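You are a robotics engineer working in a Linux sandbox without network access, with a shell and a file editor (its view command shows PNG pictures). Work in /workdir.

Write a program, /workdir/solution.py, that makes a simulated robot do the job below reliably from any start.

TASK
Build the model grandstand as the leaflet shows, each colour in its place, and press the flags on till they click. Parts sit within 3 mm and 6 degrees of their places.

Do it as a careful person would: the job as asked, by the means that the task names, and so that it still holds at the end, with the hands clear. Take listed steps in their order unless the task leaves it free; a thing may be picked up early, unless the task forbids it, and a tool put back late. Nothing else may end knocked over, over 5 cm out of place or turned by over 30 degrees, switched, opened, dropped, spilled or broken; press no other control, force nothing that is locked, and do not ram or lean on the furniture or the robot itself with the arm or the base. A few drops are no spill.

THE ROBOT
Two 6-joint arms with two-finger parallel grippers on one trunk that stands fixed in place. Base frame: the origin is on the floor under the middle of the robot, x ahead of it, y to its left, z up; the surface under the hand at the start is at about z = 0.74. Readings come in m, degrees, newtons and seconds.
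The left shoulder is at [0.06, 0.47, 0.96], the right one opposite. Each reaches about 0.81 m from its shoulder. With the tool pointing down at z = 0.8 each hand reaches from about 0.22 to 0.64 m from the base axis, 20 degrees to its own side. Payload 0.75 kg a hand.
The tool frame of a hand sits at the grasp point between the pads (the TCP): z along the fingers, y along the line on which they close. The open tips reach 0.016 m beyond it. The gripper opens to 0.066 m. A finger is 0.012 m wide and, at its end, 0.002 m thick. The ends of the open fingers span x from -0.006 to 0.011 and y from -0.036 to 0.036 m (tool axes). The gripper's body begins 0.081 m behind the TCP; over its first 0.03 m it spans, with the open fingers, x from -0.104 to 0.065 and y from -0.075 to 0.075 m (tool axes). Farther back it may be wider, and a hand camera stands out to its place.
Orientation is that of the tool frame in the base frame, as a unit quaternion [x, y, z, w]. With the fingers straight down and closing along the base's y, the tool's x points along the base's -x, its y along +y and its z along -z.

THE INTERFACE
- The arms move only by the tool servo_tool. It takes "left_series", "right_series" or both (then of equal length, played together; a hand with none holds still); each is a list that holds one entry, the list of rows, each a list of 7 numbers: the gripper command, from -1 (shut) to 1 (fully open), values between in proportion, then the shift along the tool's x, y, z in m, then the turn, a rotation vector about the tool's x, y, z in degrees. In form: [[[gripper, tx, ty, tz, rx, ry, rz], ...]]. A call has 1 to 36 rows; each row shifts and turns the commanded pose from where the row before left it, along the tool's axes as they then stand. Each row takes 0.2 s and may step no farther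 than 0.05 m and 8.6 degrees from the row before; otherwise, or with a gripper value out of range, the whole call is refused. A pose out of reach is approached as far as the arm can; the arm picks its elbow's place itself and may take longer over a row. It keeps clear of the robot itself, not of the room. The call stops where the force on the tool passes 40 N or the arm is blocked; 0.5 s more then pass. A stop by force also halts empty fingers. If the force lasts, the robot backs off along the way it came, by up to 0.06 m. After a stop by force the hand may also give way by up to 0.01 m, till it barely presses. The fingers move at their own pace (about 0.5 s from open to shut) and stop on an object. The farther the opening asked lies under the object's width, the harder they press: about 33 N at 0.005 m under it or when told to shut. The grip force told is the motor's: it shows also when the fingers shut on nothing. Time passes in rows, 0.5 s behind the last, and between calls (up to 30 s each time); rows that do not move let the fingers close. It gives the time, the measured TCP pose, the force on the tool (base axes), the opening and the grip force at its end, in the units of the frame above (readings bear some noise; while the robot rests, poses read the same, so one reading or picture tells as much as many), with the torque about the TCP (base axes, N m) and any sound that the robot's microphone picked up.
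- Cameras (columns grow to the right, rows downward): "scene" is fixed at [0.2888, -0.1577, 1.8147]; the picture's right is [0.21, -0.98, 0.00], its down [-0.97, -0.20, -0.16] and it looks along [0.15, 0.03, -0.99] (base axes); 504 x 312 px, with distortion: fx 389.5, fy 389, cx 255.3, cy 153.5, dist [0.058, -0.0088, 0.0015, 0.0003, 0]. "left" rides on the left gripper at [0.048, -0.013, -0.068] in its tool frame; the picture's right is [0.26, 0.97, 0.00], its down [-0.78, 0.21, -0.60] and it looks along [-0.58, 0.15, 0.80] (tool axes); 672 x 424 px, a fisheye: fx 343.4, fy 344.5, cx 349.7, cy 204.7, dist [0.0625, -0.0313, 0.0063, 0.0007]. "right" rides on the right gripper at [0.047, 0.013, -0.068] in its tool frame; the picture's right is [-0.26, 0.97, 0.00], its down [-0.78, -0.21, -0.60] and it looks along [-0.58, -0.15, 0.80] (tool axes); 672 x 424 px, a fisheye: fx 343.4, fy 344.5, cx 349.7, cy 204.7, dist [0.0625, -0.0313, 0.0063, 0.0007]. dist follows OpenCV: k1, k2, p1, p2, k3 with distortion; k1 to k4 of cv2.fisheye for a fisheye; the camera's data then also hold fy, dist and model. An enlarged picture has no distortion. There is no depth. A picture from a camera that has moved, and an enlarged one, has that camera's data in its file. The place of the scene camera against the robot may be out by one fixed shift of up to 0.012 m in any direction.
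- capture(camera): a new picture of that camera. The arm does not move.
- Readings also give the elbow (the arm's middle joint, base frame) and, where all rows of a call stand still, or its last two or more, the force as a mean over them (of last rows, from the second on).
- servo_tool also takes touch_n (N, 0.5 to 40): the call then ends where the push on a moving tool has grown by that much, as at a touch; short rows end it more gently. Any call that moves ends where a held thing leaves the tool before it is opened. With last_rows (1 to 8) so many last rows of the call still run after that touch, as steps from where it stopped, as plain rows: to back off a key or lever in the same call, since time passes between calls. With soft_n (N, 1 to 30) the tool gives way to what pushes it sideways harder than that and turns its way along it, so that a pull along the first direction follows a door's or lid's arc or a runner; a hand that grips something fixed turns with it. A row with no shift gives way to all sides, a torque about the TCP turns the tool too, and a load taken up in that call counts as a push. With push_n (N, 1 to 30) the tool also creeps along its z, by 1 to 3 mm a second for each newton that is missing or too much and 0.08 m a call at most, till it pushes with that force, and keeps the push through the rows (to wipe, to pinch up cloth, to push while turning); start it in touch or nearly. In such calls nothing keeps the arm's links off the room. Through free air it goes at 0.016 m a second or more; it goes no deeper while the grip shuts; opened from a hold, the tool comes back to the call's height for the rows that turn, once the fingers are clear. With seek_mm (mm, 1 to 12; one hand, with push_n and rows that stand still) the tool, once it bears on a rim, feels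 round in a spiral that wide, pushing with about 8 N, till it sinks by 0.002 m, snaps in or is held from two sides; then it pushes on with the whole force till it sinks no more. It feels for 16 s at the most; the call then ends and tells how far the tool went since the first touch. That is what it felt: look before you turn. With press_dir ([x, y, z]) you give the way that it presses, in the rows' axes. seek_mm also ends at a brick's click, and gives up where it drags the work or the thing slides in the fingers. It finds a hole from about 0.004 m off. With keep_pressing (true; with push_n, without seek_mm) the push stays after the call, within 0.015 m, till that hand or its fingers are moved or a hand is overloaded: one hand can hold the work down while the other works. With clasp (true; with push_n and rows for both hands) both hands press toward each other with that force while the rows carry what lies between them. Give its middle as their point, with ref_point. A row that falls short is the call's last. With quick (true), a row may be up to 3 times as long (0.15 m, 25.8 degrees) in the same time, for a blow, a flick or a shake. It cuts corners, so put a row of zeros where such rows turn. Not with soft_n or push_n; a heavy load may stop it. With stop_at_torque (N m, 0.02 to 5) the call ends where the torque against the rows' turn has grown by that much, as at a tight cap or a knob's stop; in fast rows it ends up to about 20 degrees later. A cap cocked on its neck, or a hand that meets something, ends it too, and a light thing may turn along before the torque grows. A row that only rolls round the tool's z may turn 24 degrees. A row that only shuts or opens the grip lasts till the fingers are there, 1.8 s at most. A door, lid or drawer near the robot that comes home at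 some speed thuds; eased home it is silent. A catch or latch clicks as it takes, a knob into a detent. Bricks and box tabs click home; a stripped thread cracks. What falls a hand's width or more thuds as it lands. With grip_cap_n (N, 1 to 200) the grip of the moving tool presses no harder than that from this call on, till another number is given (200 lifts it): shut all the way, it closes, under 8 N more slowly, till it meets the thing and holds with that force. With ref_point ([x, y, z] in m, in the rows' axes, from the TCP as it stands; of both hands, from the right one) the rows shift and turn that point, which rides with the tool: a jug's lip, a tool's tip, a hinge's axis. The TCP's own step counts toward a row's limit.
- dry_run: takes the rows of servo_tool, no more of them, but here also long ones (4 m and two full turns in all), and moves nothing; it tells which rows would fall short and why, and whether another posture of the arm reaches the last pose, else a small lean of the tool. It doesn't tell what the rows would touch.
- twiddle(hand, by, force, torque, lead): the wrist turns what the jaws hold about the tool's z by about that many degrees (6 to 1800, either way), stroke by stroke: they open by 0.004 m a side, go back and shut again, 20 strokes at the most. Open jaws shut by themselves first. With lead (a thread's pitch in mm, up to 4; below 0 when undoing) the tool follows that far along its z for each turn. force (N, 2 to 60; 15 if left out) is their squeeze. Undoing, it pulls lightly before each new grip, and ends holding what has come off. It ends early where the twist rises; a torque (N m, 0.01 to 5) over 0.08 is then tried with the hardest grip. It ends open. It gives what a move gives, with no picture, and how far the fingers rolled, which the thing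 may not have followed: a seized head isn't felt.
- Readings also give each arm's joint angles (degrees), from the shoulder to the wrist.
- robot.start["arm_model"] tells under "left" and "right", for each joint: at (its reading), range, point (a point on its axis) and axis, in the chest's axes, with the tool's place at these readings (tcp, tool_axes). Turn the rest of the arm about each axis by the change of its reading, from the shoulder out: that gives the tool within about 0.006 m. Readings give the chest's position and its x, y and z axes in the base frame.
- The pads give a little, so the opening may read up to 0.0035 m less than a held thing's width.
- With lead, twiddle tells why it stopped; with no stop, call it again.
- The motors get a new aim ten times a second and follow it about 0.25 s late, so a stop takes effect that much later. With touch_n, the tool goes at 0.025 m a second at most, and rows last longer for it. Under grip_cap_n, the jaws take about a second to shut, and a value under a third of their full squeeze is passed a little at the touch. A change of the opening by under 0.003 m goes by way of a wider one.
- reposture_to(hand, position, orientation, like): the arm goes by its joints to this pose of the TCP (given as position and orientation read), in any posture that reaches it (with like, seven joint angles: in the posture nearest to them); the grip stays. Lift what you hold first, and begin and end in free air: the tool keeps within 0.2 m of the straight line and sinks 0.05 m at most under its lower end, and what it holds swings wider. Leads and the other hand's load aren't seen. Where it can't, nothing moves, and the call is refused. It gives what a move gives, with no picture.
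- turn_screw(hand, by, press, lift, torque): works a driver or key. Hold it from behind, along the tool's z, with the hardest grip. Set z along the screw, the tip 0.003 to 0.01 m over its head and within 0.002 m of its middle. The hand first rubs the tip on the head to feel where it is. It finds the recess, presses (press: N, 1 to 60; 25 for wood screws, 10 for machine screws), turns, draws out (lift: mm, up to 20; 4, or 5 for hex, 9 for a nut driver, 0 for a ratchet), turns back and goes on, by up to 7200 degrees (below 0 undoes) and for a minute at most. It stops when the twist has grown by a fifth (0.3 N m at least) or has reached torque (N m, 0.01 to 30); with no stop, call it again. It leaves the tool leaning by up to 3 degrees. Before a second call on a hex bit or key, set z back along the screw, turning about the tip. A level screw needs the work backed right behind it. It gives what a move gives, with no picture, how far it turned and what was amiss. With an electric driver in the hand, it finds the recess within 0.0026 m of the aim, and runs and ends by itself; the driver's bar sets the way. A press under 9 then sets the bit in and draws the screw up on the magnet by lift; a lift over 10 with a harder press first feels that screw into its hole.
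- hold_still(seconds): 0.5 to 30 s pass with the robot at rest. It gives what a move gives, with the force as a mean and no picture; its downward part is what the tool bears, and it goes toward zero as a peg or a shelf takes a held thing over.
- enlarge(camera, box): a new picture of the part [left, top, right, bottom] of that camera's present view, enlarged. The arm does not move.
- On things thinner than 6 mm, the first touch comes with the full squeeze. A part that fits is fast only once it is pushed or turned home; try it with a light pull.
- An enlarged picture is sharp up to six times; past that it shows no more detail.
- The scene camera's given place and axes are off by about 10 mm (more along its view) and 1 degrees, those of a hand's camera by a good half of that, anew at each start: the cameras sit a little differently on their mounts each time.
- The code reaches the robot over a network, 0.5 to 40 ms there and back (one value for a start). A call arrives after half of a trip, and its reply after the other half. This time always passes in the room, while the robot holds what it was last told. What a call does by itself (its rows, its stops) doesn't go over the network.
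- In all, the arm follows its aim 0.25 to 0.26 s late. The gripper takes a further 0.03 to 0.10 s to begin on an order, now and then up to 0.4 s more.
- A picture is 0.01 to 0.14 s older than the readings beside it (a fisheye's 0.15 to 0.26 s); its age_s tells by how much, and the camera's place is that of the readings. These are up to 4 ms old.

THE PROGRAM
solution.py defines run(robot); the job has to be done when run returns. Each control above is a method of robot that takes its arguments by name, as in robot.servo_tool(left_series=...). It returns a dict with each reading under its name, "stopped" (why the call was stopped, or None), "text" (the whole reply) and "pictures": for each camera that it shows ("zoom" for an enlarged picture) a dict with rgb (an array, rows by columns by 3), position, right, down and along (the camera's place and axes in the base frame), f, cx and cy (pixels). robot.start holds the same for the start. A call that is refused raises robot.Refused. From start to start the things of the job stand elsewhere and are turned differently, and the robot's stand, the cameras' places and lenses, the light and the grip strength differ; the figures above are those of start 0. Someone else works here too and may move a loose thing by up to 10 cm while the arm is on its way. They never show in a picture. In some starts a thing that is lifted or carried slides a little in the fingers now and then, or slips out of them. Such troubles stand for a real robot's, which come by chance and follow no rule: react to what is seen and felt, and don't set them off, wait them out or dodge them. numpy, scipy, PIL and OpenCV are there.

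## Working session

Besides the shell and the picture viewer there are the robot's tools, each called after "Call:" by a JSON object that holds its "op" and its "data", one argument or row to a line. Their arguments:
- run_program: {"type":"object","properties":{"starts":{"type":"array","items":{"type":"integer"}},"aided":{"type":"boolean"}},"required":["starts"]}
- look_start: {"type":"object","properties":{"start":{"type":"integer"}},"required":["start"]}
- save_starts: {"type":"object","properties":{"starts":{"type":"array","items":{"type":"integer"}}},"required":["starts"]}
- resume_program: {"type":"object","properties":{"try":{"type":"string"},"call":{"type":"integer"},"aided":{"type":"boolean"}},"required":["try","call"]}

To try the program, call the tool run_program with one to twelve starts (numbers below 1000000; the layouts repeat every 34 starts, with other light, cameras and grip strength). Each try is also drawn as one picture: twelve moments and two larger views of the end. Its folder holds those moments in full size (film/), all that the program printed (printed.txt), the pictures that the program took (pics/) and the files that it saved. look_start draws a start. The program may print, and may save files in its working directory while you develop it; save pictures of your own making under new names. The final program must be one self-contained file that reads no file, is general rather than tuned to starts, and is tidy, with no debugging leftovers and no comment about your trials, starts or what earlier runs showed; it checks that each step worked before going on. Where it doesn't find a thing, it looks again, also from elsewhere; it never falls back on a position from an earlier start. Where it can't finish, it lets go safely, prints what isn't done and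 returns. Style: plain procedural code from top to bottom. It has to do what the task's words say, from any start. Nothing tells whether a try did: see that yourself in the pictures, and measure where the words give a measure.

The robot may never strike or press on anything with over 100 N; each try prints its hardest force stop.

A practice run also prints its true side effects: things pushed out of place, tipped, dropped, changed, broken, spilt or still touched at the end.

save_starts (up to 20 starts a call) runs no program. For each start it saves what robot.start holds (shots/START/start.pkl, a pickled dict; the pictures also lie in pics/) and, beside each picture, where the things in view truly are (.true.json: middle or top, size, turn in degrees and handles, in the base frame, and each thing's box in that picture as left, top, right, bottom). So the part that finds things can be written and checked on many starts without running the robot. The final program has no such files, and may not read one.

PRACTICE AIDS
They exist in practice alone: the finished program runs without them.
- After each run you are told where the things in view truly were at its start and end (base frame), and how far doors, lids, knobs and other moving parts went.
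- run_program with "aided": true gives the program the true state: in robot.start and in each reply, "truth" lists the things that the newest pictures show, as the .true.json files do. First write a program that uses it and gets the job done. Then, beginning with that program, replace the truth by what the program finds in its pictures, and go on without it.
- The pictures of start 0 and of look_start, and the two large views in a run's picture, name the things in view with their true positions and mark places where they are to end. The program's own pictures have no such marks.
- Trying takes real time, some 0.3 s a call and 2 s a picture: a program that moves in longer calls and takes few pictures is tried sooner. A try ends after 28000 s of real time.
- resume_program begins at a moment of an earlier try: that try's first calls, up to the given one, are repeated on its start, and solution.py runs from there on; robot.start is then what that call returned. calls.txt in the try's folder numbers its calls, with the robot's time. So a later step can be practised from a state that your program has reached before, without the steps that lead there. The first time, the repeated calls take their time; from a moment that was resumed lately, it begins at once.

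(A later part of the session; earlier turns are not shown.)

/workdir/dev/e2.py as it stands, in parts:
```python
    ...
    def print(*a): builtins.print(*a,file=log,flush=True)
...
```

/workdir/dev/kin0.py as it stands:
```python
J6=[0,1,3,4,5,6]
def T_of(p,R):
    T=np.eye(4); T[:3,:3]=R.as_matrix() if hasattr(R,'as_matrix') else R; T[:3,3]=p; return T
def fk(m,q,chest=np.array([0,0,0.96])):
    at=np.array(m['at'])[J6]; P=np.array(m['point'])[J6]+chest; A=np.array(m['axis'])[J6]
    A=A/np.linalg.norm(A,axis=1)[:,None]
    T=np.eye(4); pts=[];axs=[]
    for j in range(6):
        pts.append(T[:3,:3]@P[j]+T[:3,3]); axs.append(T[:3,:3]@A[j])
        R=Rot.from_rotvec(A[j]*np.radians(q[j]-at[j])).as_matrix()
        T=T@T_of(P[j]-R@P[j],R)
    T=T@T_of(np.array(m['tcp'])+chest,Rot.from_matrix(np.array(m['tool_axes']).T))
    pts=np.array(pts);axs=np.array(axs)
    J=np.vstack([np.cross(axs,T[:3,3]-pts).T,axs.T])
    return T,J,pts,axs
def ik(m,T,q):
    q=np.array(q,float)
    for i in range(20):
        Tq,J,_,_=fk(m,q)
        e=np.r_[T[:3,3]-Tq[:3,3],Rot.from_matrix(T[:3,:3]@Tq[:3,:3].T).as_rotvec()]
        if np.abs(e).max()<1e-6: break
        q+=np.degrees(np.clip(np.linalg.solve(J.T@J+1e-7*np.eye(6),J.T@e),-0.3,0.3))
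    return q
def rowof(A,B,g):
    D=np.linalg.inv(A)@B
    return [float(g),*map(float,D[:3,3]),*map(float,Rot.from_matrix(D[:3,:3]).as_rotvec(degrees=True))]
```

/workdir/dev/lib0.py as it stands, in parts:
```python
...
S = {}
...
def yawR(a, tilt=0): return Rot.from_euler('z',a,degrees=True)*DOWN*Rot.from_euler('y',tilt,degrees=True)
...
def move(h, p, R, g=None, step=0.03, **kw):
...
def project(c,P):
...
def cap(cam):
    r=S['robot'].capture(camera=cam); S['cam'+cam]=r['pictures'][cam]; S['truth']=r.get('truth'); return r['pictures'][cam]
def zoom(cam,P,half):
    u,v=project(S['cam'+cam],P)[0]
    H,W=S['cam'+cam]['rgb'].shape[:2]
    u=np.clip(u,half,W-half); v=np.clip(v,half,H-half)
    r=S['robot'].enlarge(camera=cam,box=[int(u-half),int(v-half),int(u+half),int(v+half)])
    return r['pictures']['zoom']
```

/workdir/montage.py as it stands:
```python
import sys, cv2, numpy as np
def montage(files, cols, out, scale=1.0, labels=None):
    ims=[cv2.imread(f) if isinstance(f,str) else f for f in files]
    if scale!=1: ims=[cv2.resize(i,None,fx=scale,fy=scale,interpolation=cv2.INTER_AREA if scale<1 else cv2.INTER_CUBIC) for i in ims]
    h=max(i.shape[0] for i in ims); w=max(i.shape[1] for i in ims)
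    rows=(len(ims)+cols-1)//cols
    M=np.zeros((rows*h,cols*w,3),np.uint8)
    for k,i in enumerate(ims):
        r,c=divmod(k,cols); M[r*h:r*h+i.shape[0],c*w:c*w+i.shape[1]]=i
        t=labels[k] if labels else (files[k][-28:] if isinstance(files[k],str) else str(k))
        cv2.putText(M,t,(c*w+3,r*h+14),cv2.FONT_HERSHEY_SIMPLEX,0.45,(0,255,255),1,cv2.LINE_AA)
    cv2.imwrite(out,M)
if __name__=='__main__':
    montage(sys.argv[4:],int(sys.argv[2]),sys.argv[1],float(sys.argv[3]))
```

View /tmp/m.png

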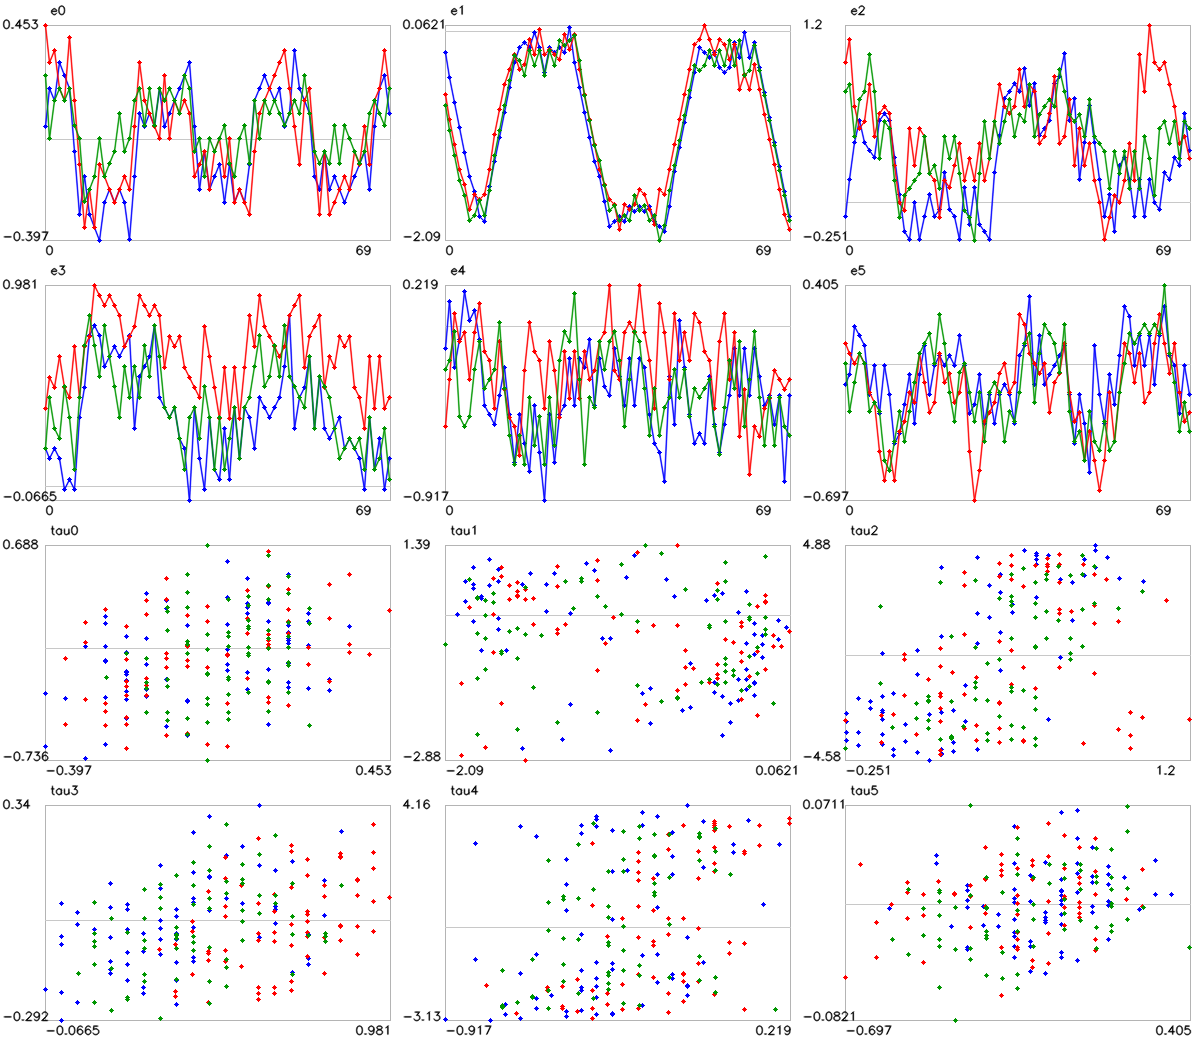

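```bash
cd /workdir; cat > dev/tools.py <<'E'
import glob
def loadpic(run,idx,start=None):
    d=glob.glob('/workdir/runs/%03d_start%s'%(run,'*' if start is None else start))[0]
    f=glob.glob(d+'/pics/%03d_*.json'%idx)[0]
    c=json.load(open(f)); c={k:(np.array(v) if isinstance(v,list) else v) for k,v in c.items()}
    c['rgb']=cv2.imread(f[:-4]+'png')[:,:,::-1].copy(); return c
def save(img,out='/tmp/m.png'): cv2.imwrite(out,np.ascontiguousarray(img[:,:,::-1]))
def tile(ims,cols,out='/tmp/m.png',scale=1.0,labels=None):
    import sys; sys.path.insert(0,'/workdir')
    from montage import montage
    montage([np.ascontiguousarray(i[:,:,::-1]) for i in ims],cols,out,scale,labels)
E
cat > /tmp/a.py <<'E'
exec(open('dev/lib0.py').read()); exec(open('dev/kin0.py').read()); exec(open('dev/tools.py').read())
am,L=pickle.load(open(f'runs/009_start1/data.pkl','rb'))
G=[d for d in L if d['tag']=='g']
ims=[]
for d in [G[i] for i in (0,3,4,5,7,10)]:
    c=d['pic']
    X,Y=np.meshgrid(np.arange(0.55,0.30,-0.0005),np.arange(0.12,-0.26,-0.0005),indexing='ij')
    uv=project(c,np.c_[X.ravel(),Y.ravel(),np.full(X.size,0.758)]).astype(np.float32).reshape(*X.shape,2)
    ims.append(cv2.remap(c['rgb'],uv[...,0],uv[...,1],cv2.INTER_CUBIC))
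tile(ims,2)
E
python3 /tmp/a.py
```

```text
(no output)
```

View /tmp/m.png

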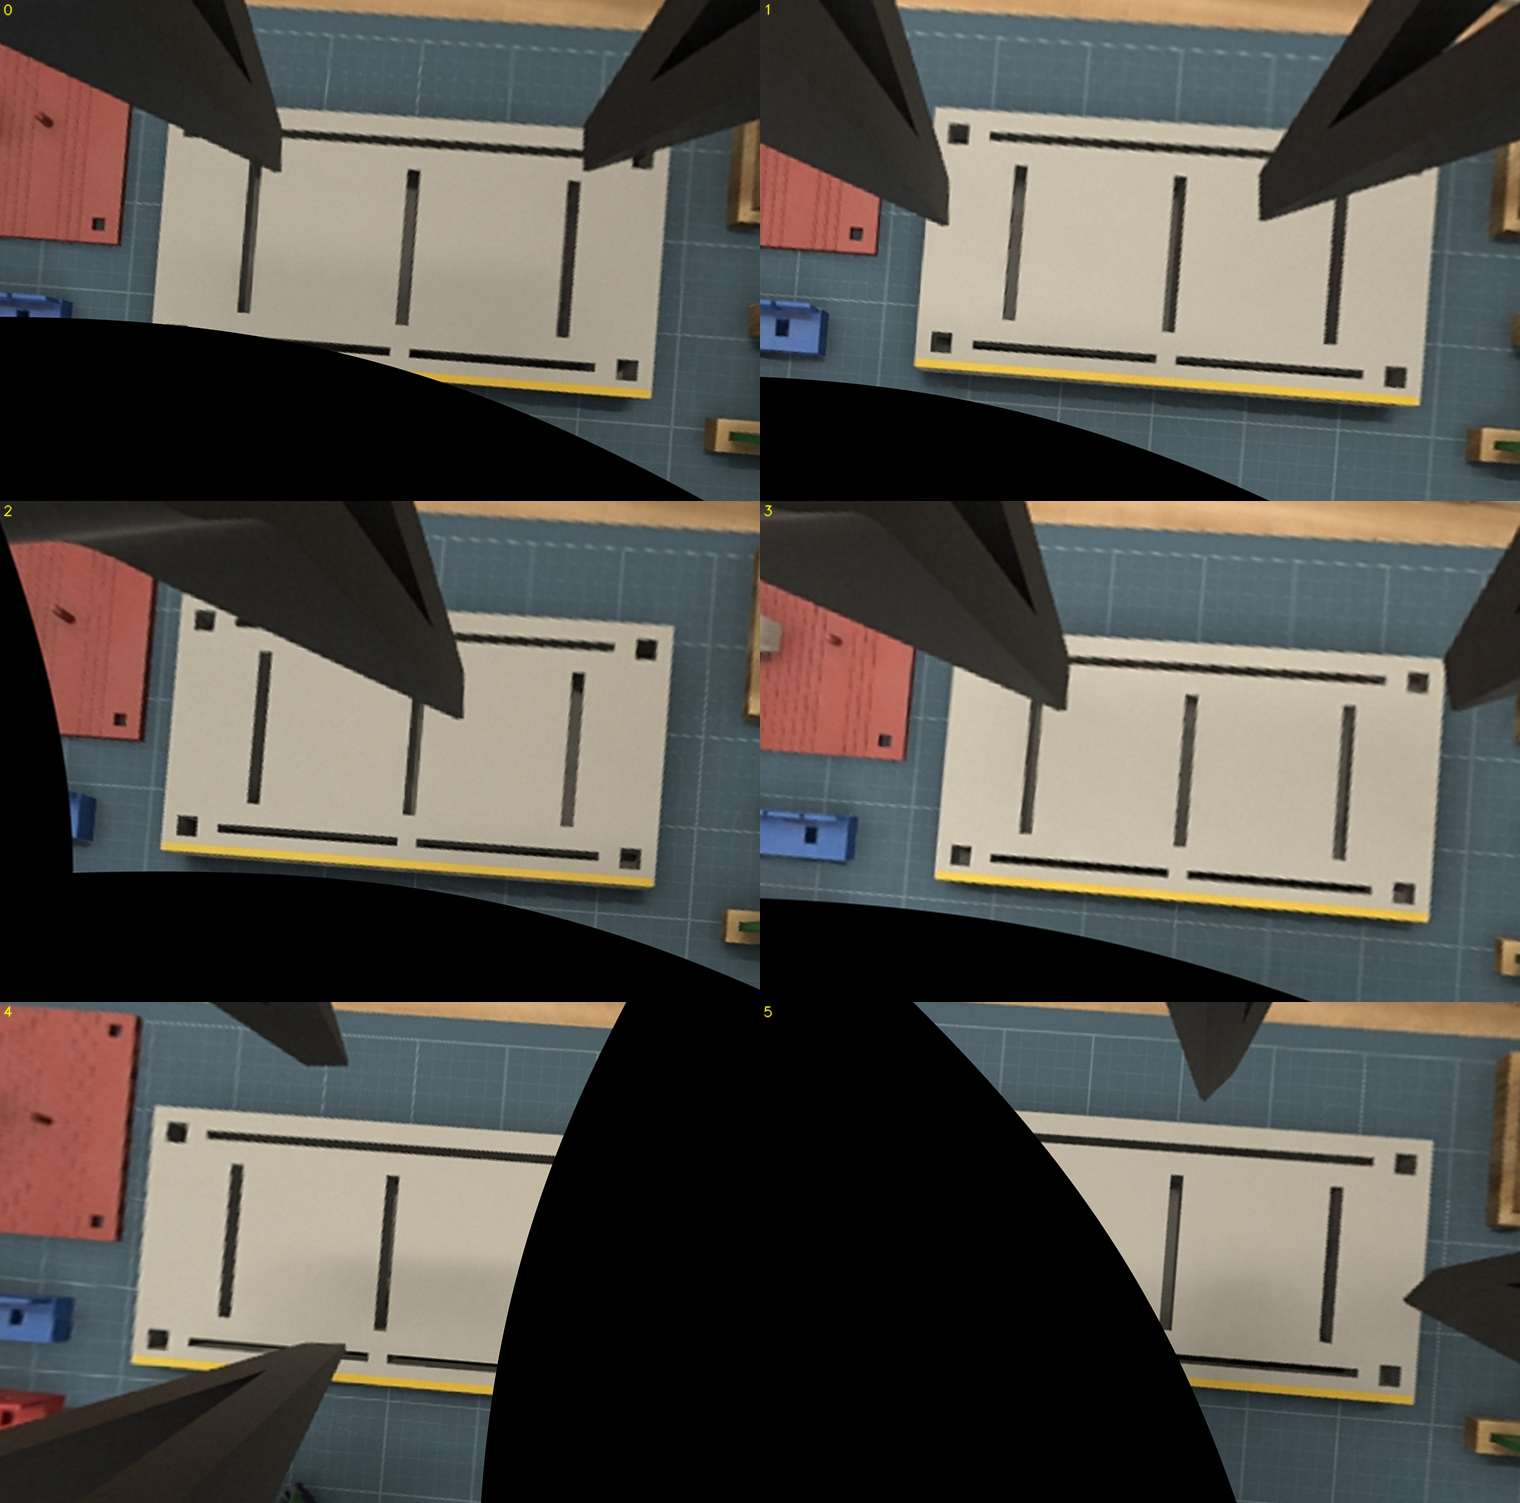

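```bash
cd /workdir; cat > dev/e4.py <<'E'
def run(robot):
    S['robot']=robot; S['r']=robot.start
    L=[]
    move('left',[0.33,0.20,0.95],yawR(0,0))
    move('right',[0.33,-0.10,0.95],yawR(0,0))
    # left hand looks at the right hand from several sides
    def both(tag):
        L.append({'tag':tag,'r':{k:v for k,v in S['r'].items() if k!='pictures'},'left':cap('left'),'right':cap('right')})
    move('right',[0.40,-0.10,0.92],yawR(0,0))
    move('left',[0.40,0.14,1.02],yawR(-100,-45))
    for yaw in (0,45,90,135,-45,-90,-135):
        if yaw==-45: move('right',[0.40,-0.10,0.92],yawR(30,0))
        move('right',[0.40,-0.10,0.92],yawR(yaw,0))
        move('right',[0.40,-0.10,0.92],yawR(yaw,0))
        both('y%d'%yaw)
        zoom('left',[0.40,-0.10,0.97],105)
    pickle.dump((robot.start['arm_model'],L),open('data.pkl','wb'))
E
cat dev/lib0.py dev/kin0.py dev/e4.py > solution.py
cat > /tmp/a.py <<'E'
exec(open('dev/lib0.py').read()); exec(open('dev/kin0.py').read()); exec(open('dev/tools.py').read())
am,L=pickle.load(open(f'runs/009_start1/data.pkl','rb'))
G=L[-5:]
print([d['right_width'] for d in G])
tile([ (255*(d['pic']['rgb']/255.)**0.5).astype(np.uint8) for d in (G[0],G[2],G[3],G[4])],2)
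E
python3 /tmp/a.py
```

```text
[0.066, 0.0501, 0.033, 0.017, 0.0]
```

View /tmp/m.png

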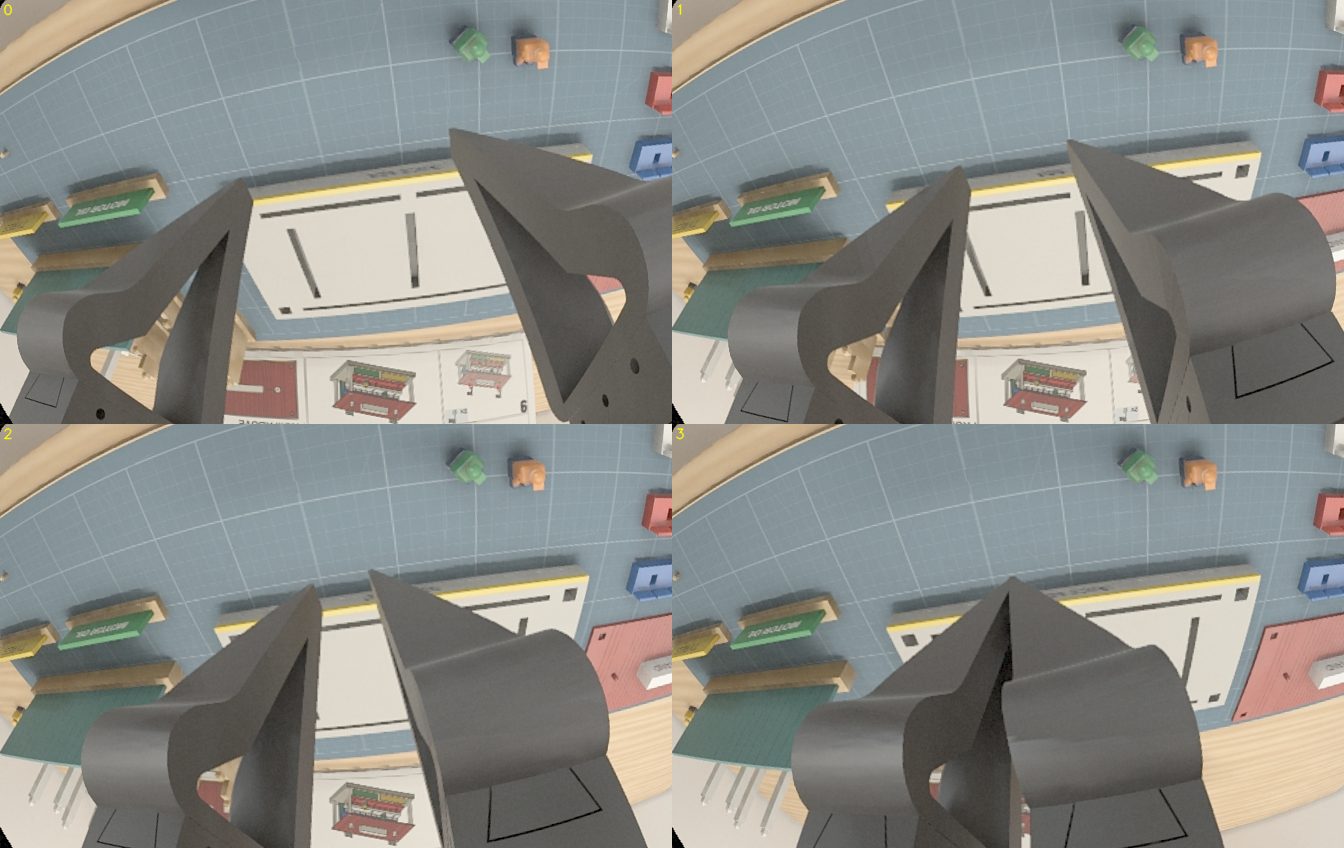

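Call:
{"op": "run_program", "data": {
  "starts": [1]
}}

```text
start 1: the program ran to its end; ended at 31 s after 40 calls; force stops 0; side effects: none; picture: runs/010_start1/film.png
truly, at the start (base frame, m): stepped frame middle [0.495, -0.255, 0.78], turned -90.0 degrees; stepped frame middle [0.495, -0.307, 0.78], turned -90.0 degrees; stepped frame middle [0.495, -0.359, 0.78], turned -90.0 degrees; seat row middle [0.316, 0.205, 0.755], turned -90.0 degrees; spectator figure middle [0.451, -0.591, 0.754], turned 69.0 degrees; seat row middle [0.262, 0.205, 0.755], turned -90.0 degrees; spectator figure middle [0.282, -0.032, 0.76], turned 131.0 degrees; seat row middle [0.37, 0.205, 0.755], turned -90.0 degrees; spectator figure middle [0.288, 0.001, 0.76], turned 94.0 degrees; wall panel middle [0.4, -0.365, 0.796], turned -90.0 degrees; advert board middle [0.338, -0.43, 0.762], turned -90.0 degrees; advert board middle [0.338, -0.295, 0.762], turned -90.0 degrees; roof post middle [0.465, -0.42, 0.806], turned -90.0 degrees; roof post middle [0.465, -0.472, 0.806], turned -90.0 degrees; roof post middle [0.52, -0.42, 0.806], turned -90.0 degrees; roof post middle [0.52, -0.472, 0.806], turned -90.0 degrees
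truly, at the end (base frame, m): stepped frame middle [0.495, -0.255, 0.78], turned -90.0 degrees; stepped frame middle [0.495, -0.307, 0.78], turned -90.0 degrees; stepped frame middle [0.495, -0.359, 0.78], turned -90.0 degrees; seat row middle [0.316, 0.205, 0.755], turned -90.0 degrees; spectator figure middle [0.451, -0.591, 0.754], turned 69.0 degrees; seat row middle [0.262, 0.205, 0.755], turned -90.0 degrees; spectator figure middle [0.282, -0.032, 0.76], turned 131.0 degrees; seat row middle [0.37, 0.205, 0.755], turned -90.0 degrees; spectator figure middle [0.288, 0.001, 0.76], turned 94.0 degrees; wall panel middle [0.4, -0.365, 0.796], turned -90.0 degrees; advert board middle [0.338, -0.43, 0.762], turned -90.0 degrees; advert board middle [0.338, -0.295, 0.762], turned -90.0 degrees; roof post middle [0.465, -0.42, 0.806], turned -90.0 degrees; roof post middle [0.465, -0.472, 0.806], turned -90.0 degrees; roof post middle [0.52, -0.42, 0.806], turned -90.0 degrees; roof post middle [0.52, -0.472, 0.806], turned -90.0 degrees
left err [ 0.8 -1.6 -3.2] [0.23 0.23 0.34] None [6.9, -7.6, 0.8]
right err [-0.6 -3.2 -1.4] [-0.8   0.23  0.  ] None [-6.1, -8.5, -3.0]
right err [ 0.2  1.4 -0.5] [ 0.   -0.34 -0.11] None [-8.5, -10.4, -2.0]
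left err [-4.4  2.2  4.8] [-0.41 -0.5  -0.41] None [-8.3, 4.1, -1.4]
right err [0.9 2.  0.1] [ 0.11 -0.34  0.  ] None [4.9, 4.8, 2.3]
right err [ 0.2  0.9 -0.1] [0.11 0.34 0.11] None [1.9, 2.9, 0.1]
right err [-0.8 -1.7 -4.5] [-0.39  0.34 -0.44] None [7.6, 7.2, 0.4]
right err [-0.7 -1.8 -4.4] [-0.39  0.34  0.39] None [2.5, 1.9, -1.7]
right err [-0.4 -1.  -2.7] [-0.16  0.32 -0.16] None [-1.4, -1.9, -4.5]
right err [ 0.  -0.5 -0.7] [-0.16  0.32  0.  ] None [1.8, 2.0, -3.7]
right err [ 0.6 -0.3  0.6] [-0.26 -0.02 -0.28] None [-1.2, -1.1, -4.4]
right err [1.5 1.6 2.1] [ 0.4  -0.54 -0.13] None [11.3, 13.5, -0.1]
right err [-1.4  0.4  2.2] [0.08 0.14 0.96] None [1.3, 1.8, -0.5]
right err [-0.3  1.1  2.6] [ 0.32 -0.13  0.08] None [-0.5, -1.2, -2.0]
right err [0.1 1.2 1.8] [ 0.27 -0.24 -0.03] None [6.8, 7.7, 1.6]
right err [ 0.  -0.1  1.9] [ 0.08 -0.08 -0.  ] None [-2.9, -3.3, -1.4]
right err [ 0.  -0.2  1.9] [ 0.08 -0.08 -0.16] None [1.6, 2.4, 2.6]
right err [ 1.3 -0.7  1.5] [ 0.19 -0.17  7.31] None [0.6, 1.3, 3.1]
right err [ 1.8 -1.   0.8] [ 0.3  -0.12  6.59] None [4.1, 4.0, 3.7]
```

```bash
cd /workdir; python3 - <<'E'
import cv2,glob
from montage import montage
fs=sorted(glob.glob('runs/010_start1/pics/*zoom.png'))
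import numpy as np
ims=[(255*(cv2.rotate(cv2.imread(f),cv2.ROTATE_180)/255.)**0.6).astype(np.uint8) for f in fs]
ims.append(cv2.rotate(cv2.imread(sorted(glob.glob('runs/010_start1/pics/*left.png'))[1]),cv2.ROTATE_180))
montage(ims,4,'/tmp/m.png',0.55)
E
```

```text
(no output)
```

View /tmp/m.png

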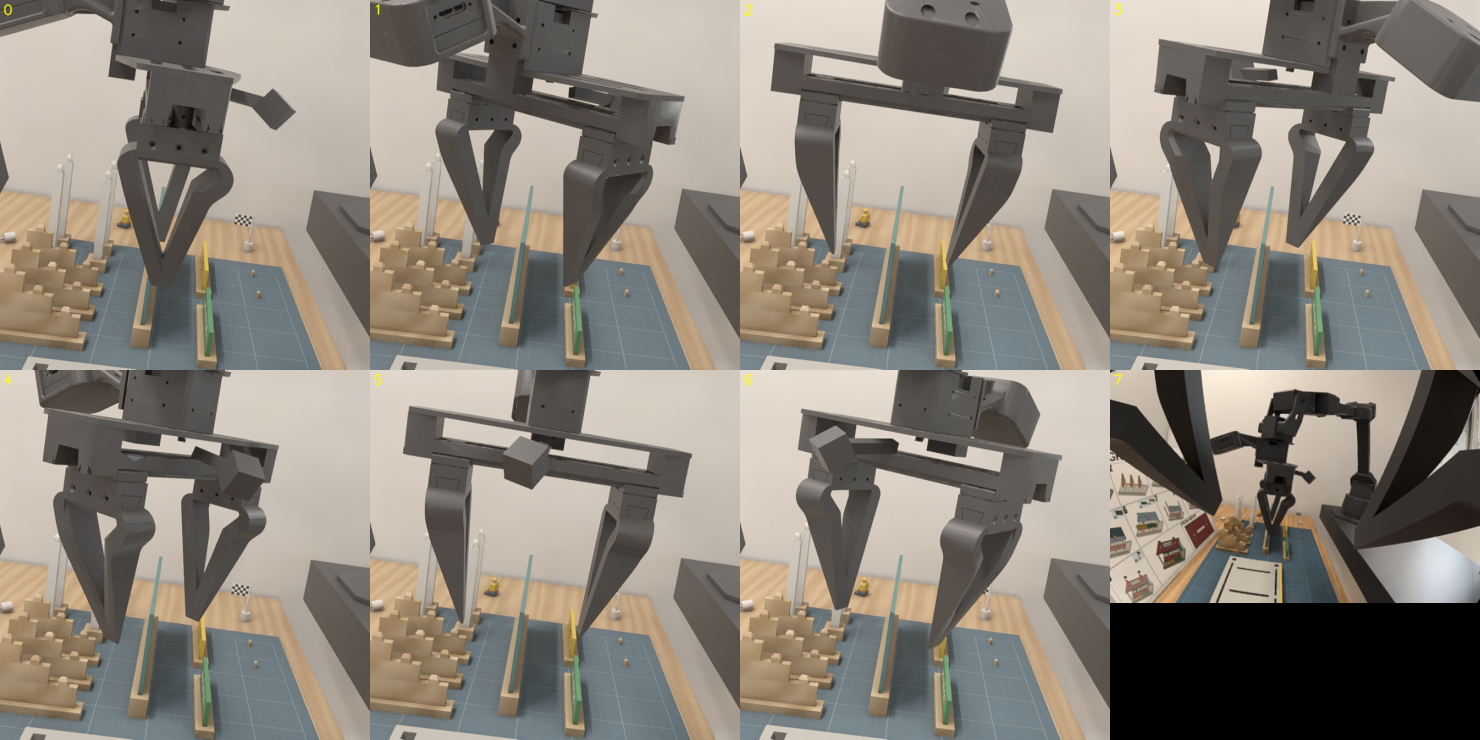

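```bash
cd /workdir; mkdir -p src; cat > src/a_geom.py <<'E'
"""Builds the model grandstand.

The hand cameras measure every part by fitting a model of its edges to their
pictures. Each part is gripped, brought over its place, lined up by sight, put
in by touch and checked by sight. Lengths are in metres, angles in degrees and
poses are 4 x 4 matrices.
"""
import itertools

import cv2
import numpy as np
from scipy.spatial import ConvexHull
from scipy.spatial.transform import Rotation

MM = 0.001


# ---------------------------------------------------------------- geometry

def pose(shift=(0, 0, 0), turn=(0, 0, 0)):
    """A pose from a shift and a rotation vector."""
    T = np.eye(4)
    T[:3, :3] = Rotation.from_rotvec(np.radians(turn)).as_matrix()
    T[:3, 3] = shift
    return T


def inv(T):
    out = np.eye(4)
    out[:3, :3] = T[:3, :3].T
    out[:3, 3] = -T[:3, :3].T @ T[:3, 3]
    return out


def moved(T, points):
    return np.asarray(points) @ T[:3, :3].T + T[:3, 3]


def turn_of(T):
    return Rotation.from_matrix(T[:3, :3]).as_rotvec(degrees=True)


def twist_of(T):
    """Shift and rotation vector (radians) of a pose, as six numbers."""
    return np.r_[T[:3, 3], np.radians(turn_of(T))]


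def from_twist(x):
    return pose(x[:3], np.degrees(x[3:]))


def unit(v):
    v = np.asarray(v, float)
    return v / np.maximum(np.linalg.norm(v, axis=-1, keepdims=True), 1e-12)


def norm(v):
    return float(np.linalg.norm(v))


def spread(shift_mm, turn_deg):
    """Covariance of a twist, from its standard deviations."""
    return np.diag(np.r_[np.ones(3) * shift_mm * MM, np.radians(np.ones(3) * turn_deg)] ** 2)


def carried_spread(cov, T):
    """The covariance of a twist in one frame, told in a frame where that one has the pose T."""
    A = np.zeros((6, 6))
    A[:3, :3] = A[3:, 3:] = T[:3, :3]
    A[:3, 3:] = np.cross(T[:3, 3], T[:3, :3].T).T
    return A @ cov @ A.T


# ---------------------------------------------------------------- shapes

def solid(corners_mm):
    """A convex solid: its corners, its faces and its edges with the normals of their two faces."""
    corners = np.asarray(corners_mm, float) * MM
    hull = ConvexHull(corners)
    edges = []
    for i, face in enumerate(hull.simplices):
        for k, j in enumerate(hull.neighbors[i]):
            if j > i and hull.equations[i, :3] @ hull.equations[j, :3] < 0.9995:
                a, b = corners[np.delete(face, k)]
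                edges.append((a, b, hull.equations[i, :3], hull.equations[j, :3]))
    _, first = np.unique(hull.equations.round(5) + 0.0, axis=0, return_index=True)
    corners = corners[hull.vertices]
    middle = (corners.min(0) + corners.max(0)) / 2
    return dict(corners=corners, planes=hull.equations[first], edges=edges, middle=middle,
                radius=np.linalg.norm(corners - middle, axis=1).max())


def ring(x, y, z, half_x, half_y):
    return [(x + i * half_x, y + j * half_y, z) for i, j in ((-1, -1), (1, -1), (1, 1), (-1, 1))]


def box(xs, ys, zs):
    return solid(list(itertools.product(xs, ys, zs)))


def column(x, y, levels):
    """A solid with the rectangular sections (z, half_x, half_y)."""
    return solid([p for z, half_x, half_y in levels for p in ring(x, y, z, half_x, half_y)])


def lathe(x, y, levels, sides=20):
    """A solid with the round sections (z, radius)."""
    angles = np.arange(sides) * 2 * np.pi / sides
    return solid([(x + r * np.cos(a), y + r * np.sin(a), z) for z, r in levels for a in angles])


def rim(x, y, z, half_x, half_y):
    """The four edges of a hole in a level face, each with the way to its dark side."""
    corners = np.array(ring(x, y, z, half_x, half_y)) * MM
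    ends = np.roll(corners, -1, axis=0)
    return [(a, b, np.cross((0, 0, 1), unit(b - a))) for a, b in zip(corners, ends)]


def make_model(solids, marks=(), step_mm=2.0):
    """Points along all outer edges of the solids and along the marks on their level faces."""
    up = np.array([0, 0, 1.0])
    lines = [(a, b, n1, n2, np.zeros(3), i) for i, s in enumerate(solids) for a, b, n1, n2 in s["edges"]]
    lines += [(a, b, up, up, dark, -1) for a, b, dark in marks]
    rows = []
    for a, b, n1, n2, dark, owner in lines:
        count = max(1, round(norm(b - a) / (step_mm * MM)))
        for t in (np.arange(count) + 0.5) / count:
            rows.append(np.r_[a + t * (b - a), unit(b - a), n1, n2, dark, owner])
    rows = np.array(rows)
    keep = np.ones(len(rows), bool)
    for i, s in enumerate(solids):
        others = (rows[:, 15] != i) & (rows[:, 15] >= 0)
        for n in (rows[:, 6:9], rows[:, 9:12]):
            keep &= ~(others & (depth_in(s, rows[:, :3] + n * 0.05 * MM) > -0.01 * MM))
    rows = rows[keep]
    crease = (rows[:, 15] < 0) | (np.sum(rows[:, 6:9] * rows[:, 9:12], 1) < 0.6)
    return dict(solids=solids, at=rows[:, :3], way=rows[:, 3:6], n1=rows[:, 6:9], n2=rows[:, 9:12],
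                dark=rows[:, 12:15], crease=crease)


def depth_in(s, points):
    """How deep the points lie in a solid; outside it, minus a lower bound of their distance."""
    return -(points @ s["planes"][:, :3].T + s["planes"][:, 3]).max(-1)


def shaded(solids, eye, points, margin):
    """Which of the points the solids, grown by the margin, hide from the eye."""
    hidden = np.zeros(len(points), bool)
    rays = points - eye
    length = np.linalg.norm(rays, axis=1)
    rays = rays / length[:, None]
    for s in solids:
        offset = s["middle"] - eye
        near = np.flatnonzero(~hidden & (offset @ offset - (rays @ offset) ** 2 < (s["radius"] + 2 * abs(margin)) ** 2))
        if len(near):
            start = s["planes"][:, :3] @ eye + s["planes"][:, 3] - margin
            rate = rays[near] @ s["planes"][:, :3].T
            t = -start / np.where(np.abs(rate) < 1e-9, 1e-9, rate)
            enter = np.maximum(np.where(rate < 0, t, 0).max(1), 0)
            leave = np.where(rate >= 0, t, 9).min(1)
            hidden[near] = enter < np.minimum(leave, length[near] - 4 * max(margin, 0))
    return hidden


# ---------------------------------------------------------------- pictures

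def to_pixels(pic, P):
    """Pixels of points given in the camera's frame."""
    x, y, z = P[..., 0], P[..., 1], P[..., 2]
    if pic.get("model") == "fisheye":
        r = np.maximum(np.hypot(x, y), 1e-9)
        angle = np.minimum(np.arctan2(r, z), 1.5)
        k, a2 = pic["dist"], angle * angle
        scale = angle * (1 + a2 * (k[0] + a2 * (k[1] + a2 * (k[2] + a2 * k[3])))) / r
    else:
        scale = 1 / np.maximum(z, 1e-3)
    return np.stack([pic["f"] * x * scale + pic["cx"], pic.get("fy", pic["f"]) * y * scale + pic["cy"]], -1) - 0.5


def to_rays(pic, uv):
    """Unit rays, in the camera's frame, through the pixels."""
    x = (uv[..., 0] + 0.5 - pic["cx"]) / pic["f"]
    y = (uv[..., 1] + 0.5 - pic["cy"]) / pic.get("fy", pic["f"])
    if pic.get("model") != "fisheye":
        return unit(np.stack([x, y, np.ones_like(x)], -1))
    r = np.maximum(np.hypot(x, y), 1e-9)
    k, angle = pic["dist"], r
    for _ in range(8):
        a2 = angle * angle
        angle = r / (1 + a2 * (k[0] + a2 * (k[1] + a2 * (k[2] + a2 * k[3]))))
    return np.stack([x / r * np.sin(angle), y / r * np.sin(angle), np.cos(angle)], -1)


def in_picture(pic, uv, border):
    height, width = pic["rgb"].shape[:2]
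    return (uv[..., 0] > border) & (uv[..., 0] < width - 1 - border) & (uv[..., 1] > border) & (uv[..., 1] < height - 1 - border)


def sample(image, uv):
    """The image's values at an (n, m, 2) array of pixels."""
    uv = uv.astype(np.float32)
    return cv2.remap(image, uv[..., 0], uv[..., 1], cv2.INTER_LINEAR, borderMode=cv2.BORDER_REPLICATE)
E
cat > src/b_fit.py <<'E'


# ---------------------------------------------------------------- fitting models to pictures

WAYS = 12


def smooth(pic):
    if "smooth" not in pic:
        pic["smooth"] = cv2.GaussianBlur(pic["rgb"].astype(np.float32), (0, 0), 0.8)
    return pic["smooth"]


def edge_maps(pic, level):
    """How much each pixel, or its neighbourhood of 2 ** level pixels, looks like an edge of each direction."""
    maps = pic.setdefault("edge maps", {})
    if not maps:
        image = cv2.GaussianBlur(smooth(pic), (0, 0), 0.7)
        gx, gy = cv2.Sobel(image, -1, 1, 0, scale=0.125), cv2.Sobel(image, -1, 0, 1, scale=0.125)
        ones = np.ones((1, 3), np.float32)
        xx, yy, xy = cv2.transform(gx * gx, ones), cv2.transform(gy * gy, ones), cv2.transform(gx * gy, ones)
        size, angle = cv2.cartToPolar(xx - yy, 2 * xy)
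        size = np.sqrt(size)
        size = size * size / (size * size + np.float32(30))
        cos, sin = size * np.cos(angle), size * np.sin(angle)
        full = []
        for k in range(WAYS):
            c, s = np.float32(np.cos(2 * np.pi * k / WAYS)), np.float32(np.sin(2 * np.pi * k / WAYS))
            full.append(np.clip((cos * c + sin * s - 0.6 * size) * 640, 0, 255).astype(np.uint8))
        maps[0] = np.array(full)
    if level not in maps:
        finer = edge_maps(pic, level - 1)
        wide = [cv2.addWeighted(cv2.dilate(m, np.ones((3, 3), np.uint8)), 0.6, m, 0.4, 0) for m in finer]
        maps[level] = np.array([cv2.pyrDown(m) for m in wide])
    return maps[level]


def outline(pic, model, T, blockers=(), most=500):
    """The model's edge points that the camera sees if the model has the pose T in its frame."""
    eye = inv(T)[:3, 3]
    to_eye = unit(eye - model["at"])
    f1, f2 = np.sum(to_eye * model["n1"], 1), np.sum(to_eye * model["n2"], 1)
    contour = (f1 > 0) != (f2 > 0)
    P = moved(T, model["at"])
    uv = to_pixels(pic, P)
    shows = (contour | (model["crease"] & (np.minimum(f1, f2) > 0.12))) & (P[:, 2] > 0.01) & in_picture(pic, uv, 3)
    shows &= np.abs(np.sum(to_eye * model["way"], 1)) < 0.97
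    ids = np.flatnonzero(shows)
    ids = ids[np.linspace(0, len(ids) - 1, min(len(ids), 2 * most)).astype(int)]
    ids = ids[~shaded(model["solids"], eye, model["at"][ids], -0.1 * MM)]
    for solids, B, margin in blockers:
        ids = ids[~shaded(solids, inv(B)[:3, 3], moved(inv(B), P[ids]), margin)]
    ids = ids[np.linspace(0, len(ids) - 1, min(len(ids), most)).astype(int)]
    P, uv, at = P[ids], uv[ids], model["at"][ids]
    D = np.stack([(to_pixels(pic, P + 1e-5 * axis) - uv) / 1e-5 for axis in T[:3, :3].T], -1)
    along = unit(np.einsum("nij,nj->ni", D, model["way"][ids]))
    normal = along[:, ::-1] * (1, -1)
    inward = np.where(contour[ids, None], -unit(model["n1"][ids] + model["n2"][ids]), model["dark"][ids])
    normal *= np.where(np.einsum("ni,nij,nj->n", normal, D, inward) > 0, -1, 1)[:, None]
    return dict(ids=ids, uv=uv, normal=normal, J=np.concatenate([D, np.cross(at[:, None], D)], -1),
                contour=contour[ids], signed=model["dark"][ids].any(1))


def edge_offsets(pic, seen, reach):
    """For each outline point, how far off along its normal the likeliest edge lies, and how clear it is."""
    steps = np.arange(-reach - 1, reach + 1.01, 0.5)
    line = seen["uv"][:, None] + steps[:, None] * seen["normal"][:, None]
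    side = (seen["normal"][:, ::-1] * (1, -1))[:, None]
    profile = sum(sample(smooth(pic), line + k * side) for k in (-1.2, 0, 1.2)) / 3
    change = profile[:, 2:] - profile[:, :-2]
    size = np.linalg.norm(change, axis=-1)
    size = np.where(seen["signed"][:, None] & (change.sum(-1) < 0), 0, size)
    before, middle, after = size[:, :-2], size[:, 1:-1], size[:, 2:]
    clear = middle ** 2 / (middle ** 2 + 40) * (middle >= before) * (middle > after)
    merit = clear * np.sqrt(middle / (size.max(1, keepdims=True) + 1e-6)) * np.exp(-(steps[2:-2] / reach) ** 2)
    best = merit.argmax(1)
    pick = np.arange(len(best)), best
    shift = 0.25 * (before[pick] - after[pick]) / np.minimum(before[pick] - 2 * middle[pick] + after[pick], -1e-6)
    return steps[2:-2][best] + np.clip(shift, -0.25, 0.25), clear[pick]


def refine(views, model, T, cov, start=None, reaches=(4, 3, 2, 2), most=500):
    """Draws the model onto the nearest edges. Views are (picture, camera pose, blockers); T and cov are the prior."""
    prior = np.linalg.inv(cov)
    now = T if start is None else start
    for reach in reaches:
        rows, offsets, weights = [np.zeros((0, 6))], [[]], [[]]
        for pic, camera, blockers in views:
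            to_camera = inv(camera)
            seen = outline(pic, model, to_camera @ now, [(s, to_camera @ B, m) for s, B, m in blockers], most)
            if len(seen["ids"]):
                offset, clear = edge_offsets(pic, seen, reach)
                rows.append(np.einsum("ni,nij->nj", seen["normal"], seen["J"]))
                offsets.append(offset)
                weights.append(clear)
        J, offset, clear = np.concatenate(rows), np.concatenate(offsets), np.concatenate(weights)
        gap = twist_of(inv(now) @ T)
        x = np.zeros(6)
        share = min(1, 60 / max(len(J), 1)) / 0.6 ** 2
        for width in (reach, reach * 0.7, reach * 0.5, reach * 0.35, reach * 0.35):
            w = clear * share / (1 + ((offset - J @ x) / width) ** 2) ** 2
            info = J.T @ (J * w[:, None]) + prior
            x = np.linalg.solve(info, J.T @ (w * offset) + prior @ gap)
        now = now @ from_twist(x)
    match = clear * np.exp(-((offset - J @ x) / 1.2) ** 2)
    gap = twist_of(inv(now) @ T)
    return dict(pose=now, cov=np.linalg.inv(info), score=match.sum() / max(len(J), 1), count=len(J),
                strain=gap @ prior @ gap)


def search(view, model, T, cov, rng, tries=1500, keep=3):
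    """The poses within the prior that best cover edges of the picture, by annealed sampling."""
    pic, camera, blockers = view
    to_camera = inv(camera)
    seen = outline(pic, model, to_camera @ T, [(s, to_camera @ B, m) for s, B, m in blockers], 160)
    if len(seen["ids"]) < 8:
        return [T]
    root = np.linalg.cholesky(cov)
    G = (seen["J"] @ root).reshape(-1, 6)
    gains, axes = np.linalg.eigh(G.T @ G / len(seen["ids"]))
    gains = np.sqrt(np.maximum(gains, 1e-9))
    root, G = root @ axes, (G @ axes).astype(np.float32)
    way = np.round(np.arctan2(seen["normal"][:, 1], seen["normal"][:, 0]) / np.pi * WAYS).astype(int) % WAYS
    top = int(np.clip(np.log2(gains.max() / 2), 0, 3))
    Z = rng.normal(size=(2 * tries, 6))
    for stage, level in enumerate(np.repeat(np.arange(top, -1, -1), 2)):
        if stage:
            Z = Z[rng.choice(len(Z), tries, p=chance)]
            Z = Z + rng.normal(size=Z.shape) * np.minimum(2.0 ** level / gains, 0.5) * rng.uniform(0.1, 1, (tries, 1))
        maps = edge_maps(pic, level)
        uv = ((Z.astype(np.float32) @ G.T).reshape(len(Z), -1, 2) + seen["uv"].astype(np.float32)) / 2 ** level + 0.5
        u, v = np.clip(uv[..., 0].astype(int), 0, maps.shape[2] - 1), np.clip(uv[..., 1].astype(int), 0, maps.shape[1] - 1)
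        merit = maps[way, v, u].mean(1) / 255 - 0.004 * np.sum(Z * Z, 1)
        chance = 1 / (np.argsort(np.argsort(-merit)) + 0.02 * tries) ** 2
        chance /= chance.sum()
    found = []
    for z in Z[np.argsort(-merit)[:tries // 2]]:
        if len(found) < keep and all(norm((z - other) * gains) > 3 for other in found):
            found.append(z)
    return [T @ from_twist(root @ z) for z in found]


def fit(views, model, T, cov, rng=np.random.default_rng(0)):
    """The pose of the model, known roughly as T with the covariance cov, that best matches the views."""
    starts = [T] + search(views[-1], model, T, cov, rng)
    rough = [refine(views, model, T, cov, start, (4, 2), 200) for start in starts]
    best = max(rough, key=lambda r: r["score"] - 0.003 * r["strain"])
    return refine(views, model, T, cov, best["pose"], (3, 2, 2))
E
cat >> dev/tools.py <<'E'
def campose(c):
    T=np.eye(4); T[:3,:3]=Rotation.from_matrix(np.c_[c['right'],c['down'],c['along']]).as_matrix(); T[:3,3]=c['position']; return T
def draw(img,view,model,T,col=(255,0,255),sc=1):
    pic,camera,blockers=view; tc=inv(camera)
    seen=outline(pic,model,tc@T,[(s,tc@B,m) for s,B,m in blockers],3000)
    for u,v in seen['uv']: cv2.circle(img,(int(((u+.5)*sc-.5)*16),int(((v+.5)*sc-.5)*16)),10,col,-1,cv2.LINE_AA,4)
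    return img
def big(pic,sc=1,gam=1): 
    im=cv2.resize(pic['rgb'],None,fx=sc,fy=sc,interpolation=cv2.INTER_CUBIC)
    return im if gam==1 else (255*(im/255.)**gam).astype(np.uint8)
E
cat > dev/env.py <<'E'
import os,sys,pickle,json,time,glob
os.environ['OMP_NUM_THREADS']='1'; os.environ['OPENBLAS_NUM_THREADS']='1'
for _f in sorted(glob.glob('/workdir/src/*.py')): exec(compile(open(_f).read(),_f,'exec'))
exec(open('/workdir/dev/tools.py').read()); exec(open('/workdir/dev/plot.py').read())
np.set_printoptions(precision=2,suppress=True,linewidth=170)
E
cat > /tmp/a.py <<'E'
exec(open('dev/env.py').read())
def base(p):
    marks=[]
    for y in (-p['fy'],0,p['fy']): marks+=rim(p['fx'],y,0,p['fl'],p['fw'])
    for y in (-1,1):
        marks+=rim(p['bx'],y*p['by'],0,p['bw'],p['bl'])
        for x in (p['px0'],p['px1']): marks+=rim(x,y*p['py'],0,p['pw'],p['pw'])
    marks+=rim(p['wx'],0,0,p['ww'],p['wl'])
    return make_model([box((-p['X'],p['X']),(-p['Y'],p['Y']),(-p['H'],0))],marks)
p=dict(X=67,Y=125,H=12,fx=0,fy=80,fl=39.5,fw=3.5,bx=-53,by=51,bw=2.5,bl=46.5,px0=-52,px1=52,py=111,pw=5.5,wx=52,ww=2.5,wl=97.5)
M=base(p)
am,L=pickle.load(open(f'runs/009_start1/data.pkl','rb'))
G=[d for d in L if d['tag']=='g']
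ims=[]
for d in G[:6]:
    c=d['pic']; view=(c,campose(c),[])
    t=time.time()
    r=fit([view],M,pose((0.42,-0.085,0.758),(0,0,-3)),spread(8,2))
    print(r['pose'][:3,3]*1000,turn_of(r['pose']),r['score'],r['count'],r['strain'],time.time()-t)
    ims.append(draw(big(c),view,M,r['pose']))
tile(ims,2)
E
python3 /tmp/a.py
```

```text
[427.31 -83.7  758.62] [-0.86  0.06 -4.27] 0.5683307818284932 500 1.457417732395213 0.25563812255859375
[431.15 -79.65 757.67] [-1.1   0.46 -4.46] 0.6035926191653598 500 3.2805830188620373 0.11977124214172363
[420.84 -82.08 757.01] [-1.21  0.47 -4.56] 0.62247074141496 500 1.1876715021739055 0.09718823432922363
[423.91 -86.45 758.91] [-1.21  0.68 -4.7 ] 0.5747680526670388 500 1.490313156277676 0.07787013053894043
[433.51 -86.82 756.19] [-0.69  0.8  -4.3 ] 0.5237625198909375 500 3.656629085378247 0.07356071472167969
[417.08 -92.84 752.86] [-2.46  1.31 -4.57] 0.6240523804479869 500 4.0575454655077365 0.0782923698425293
```

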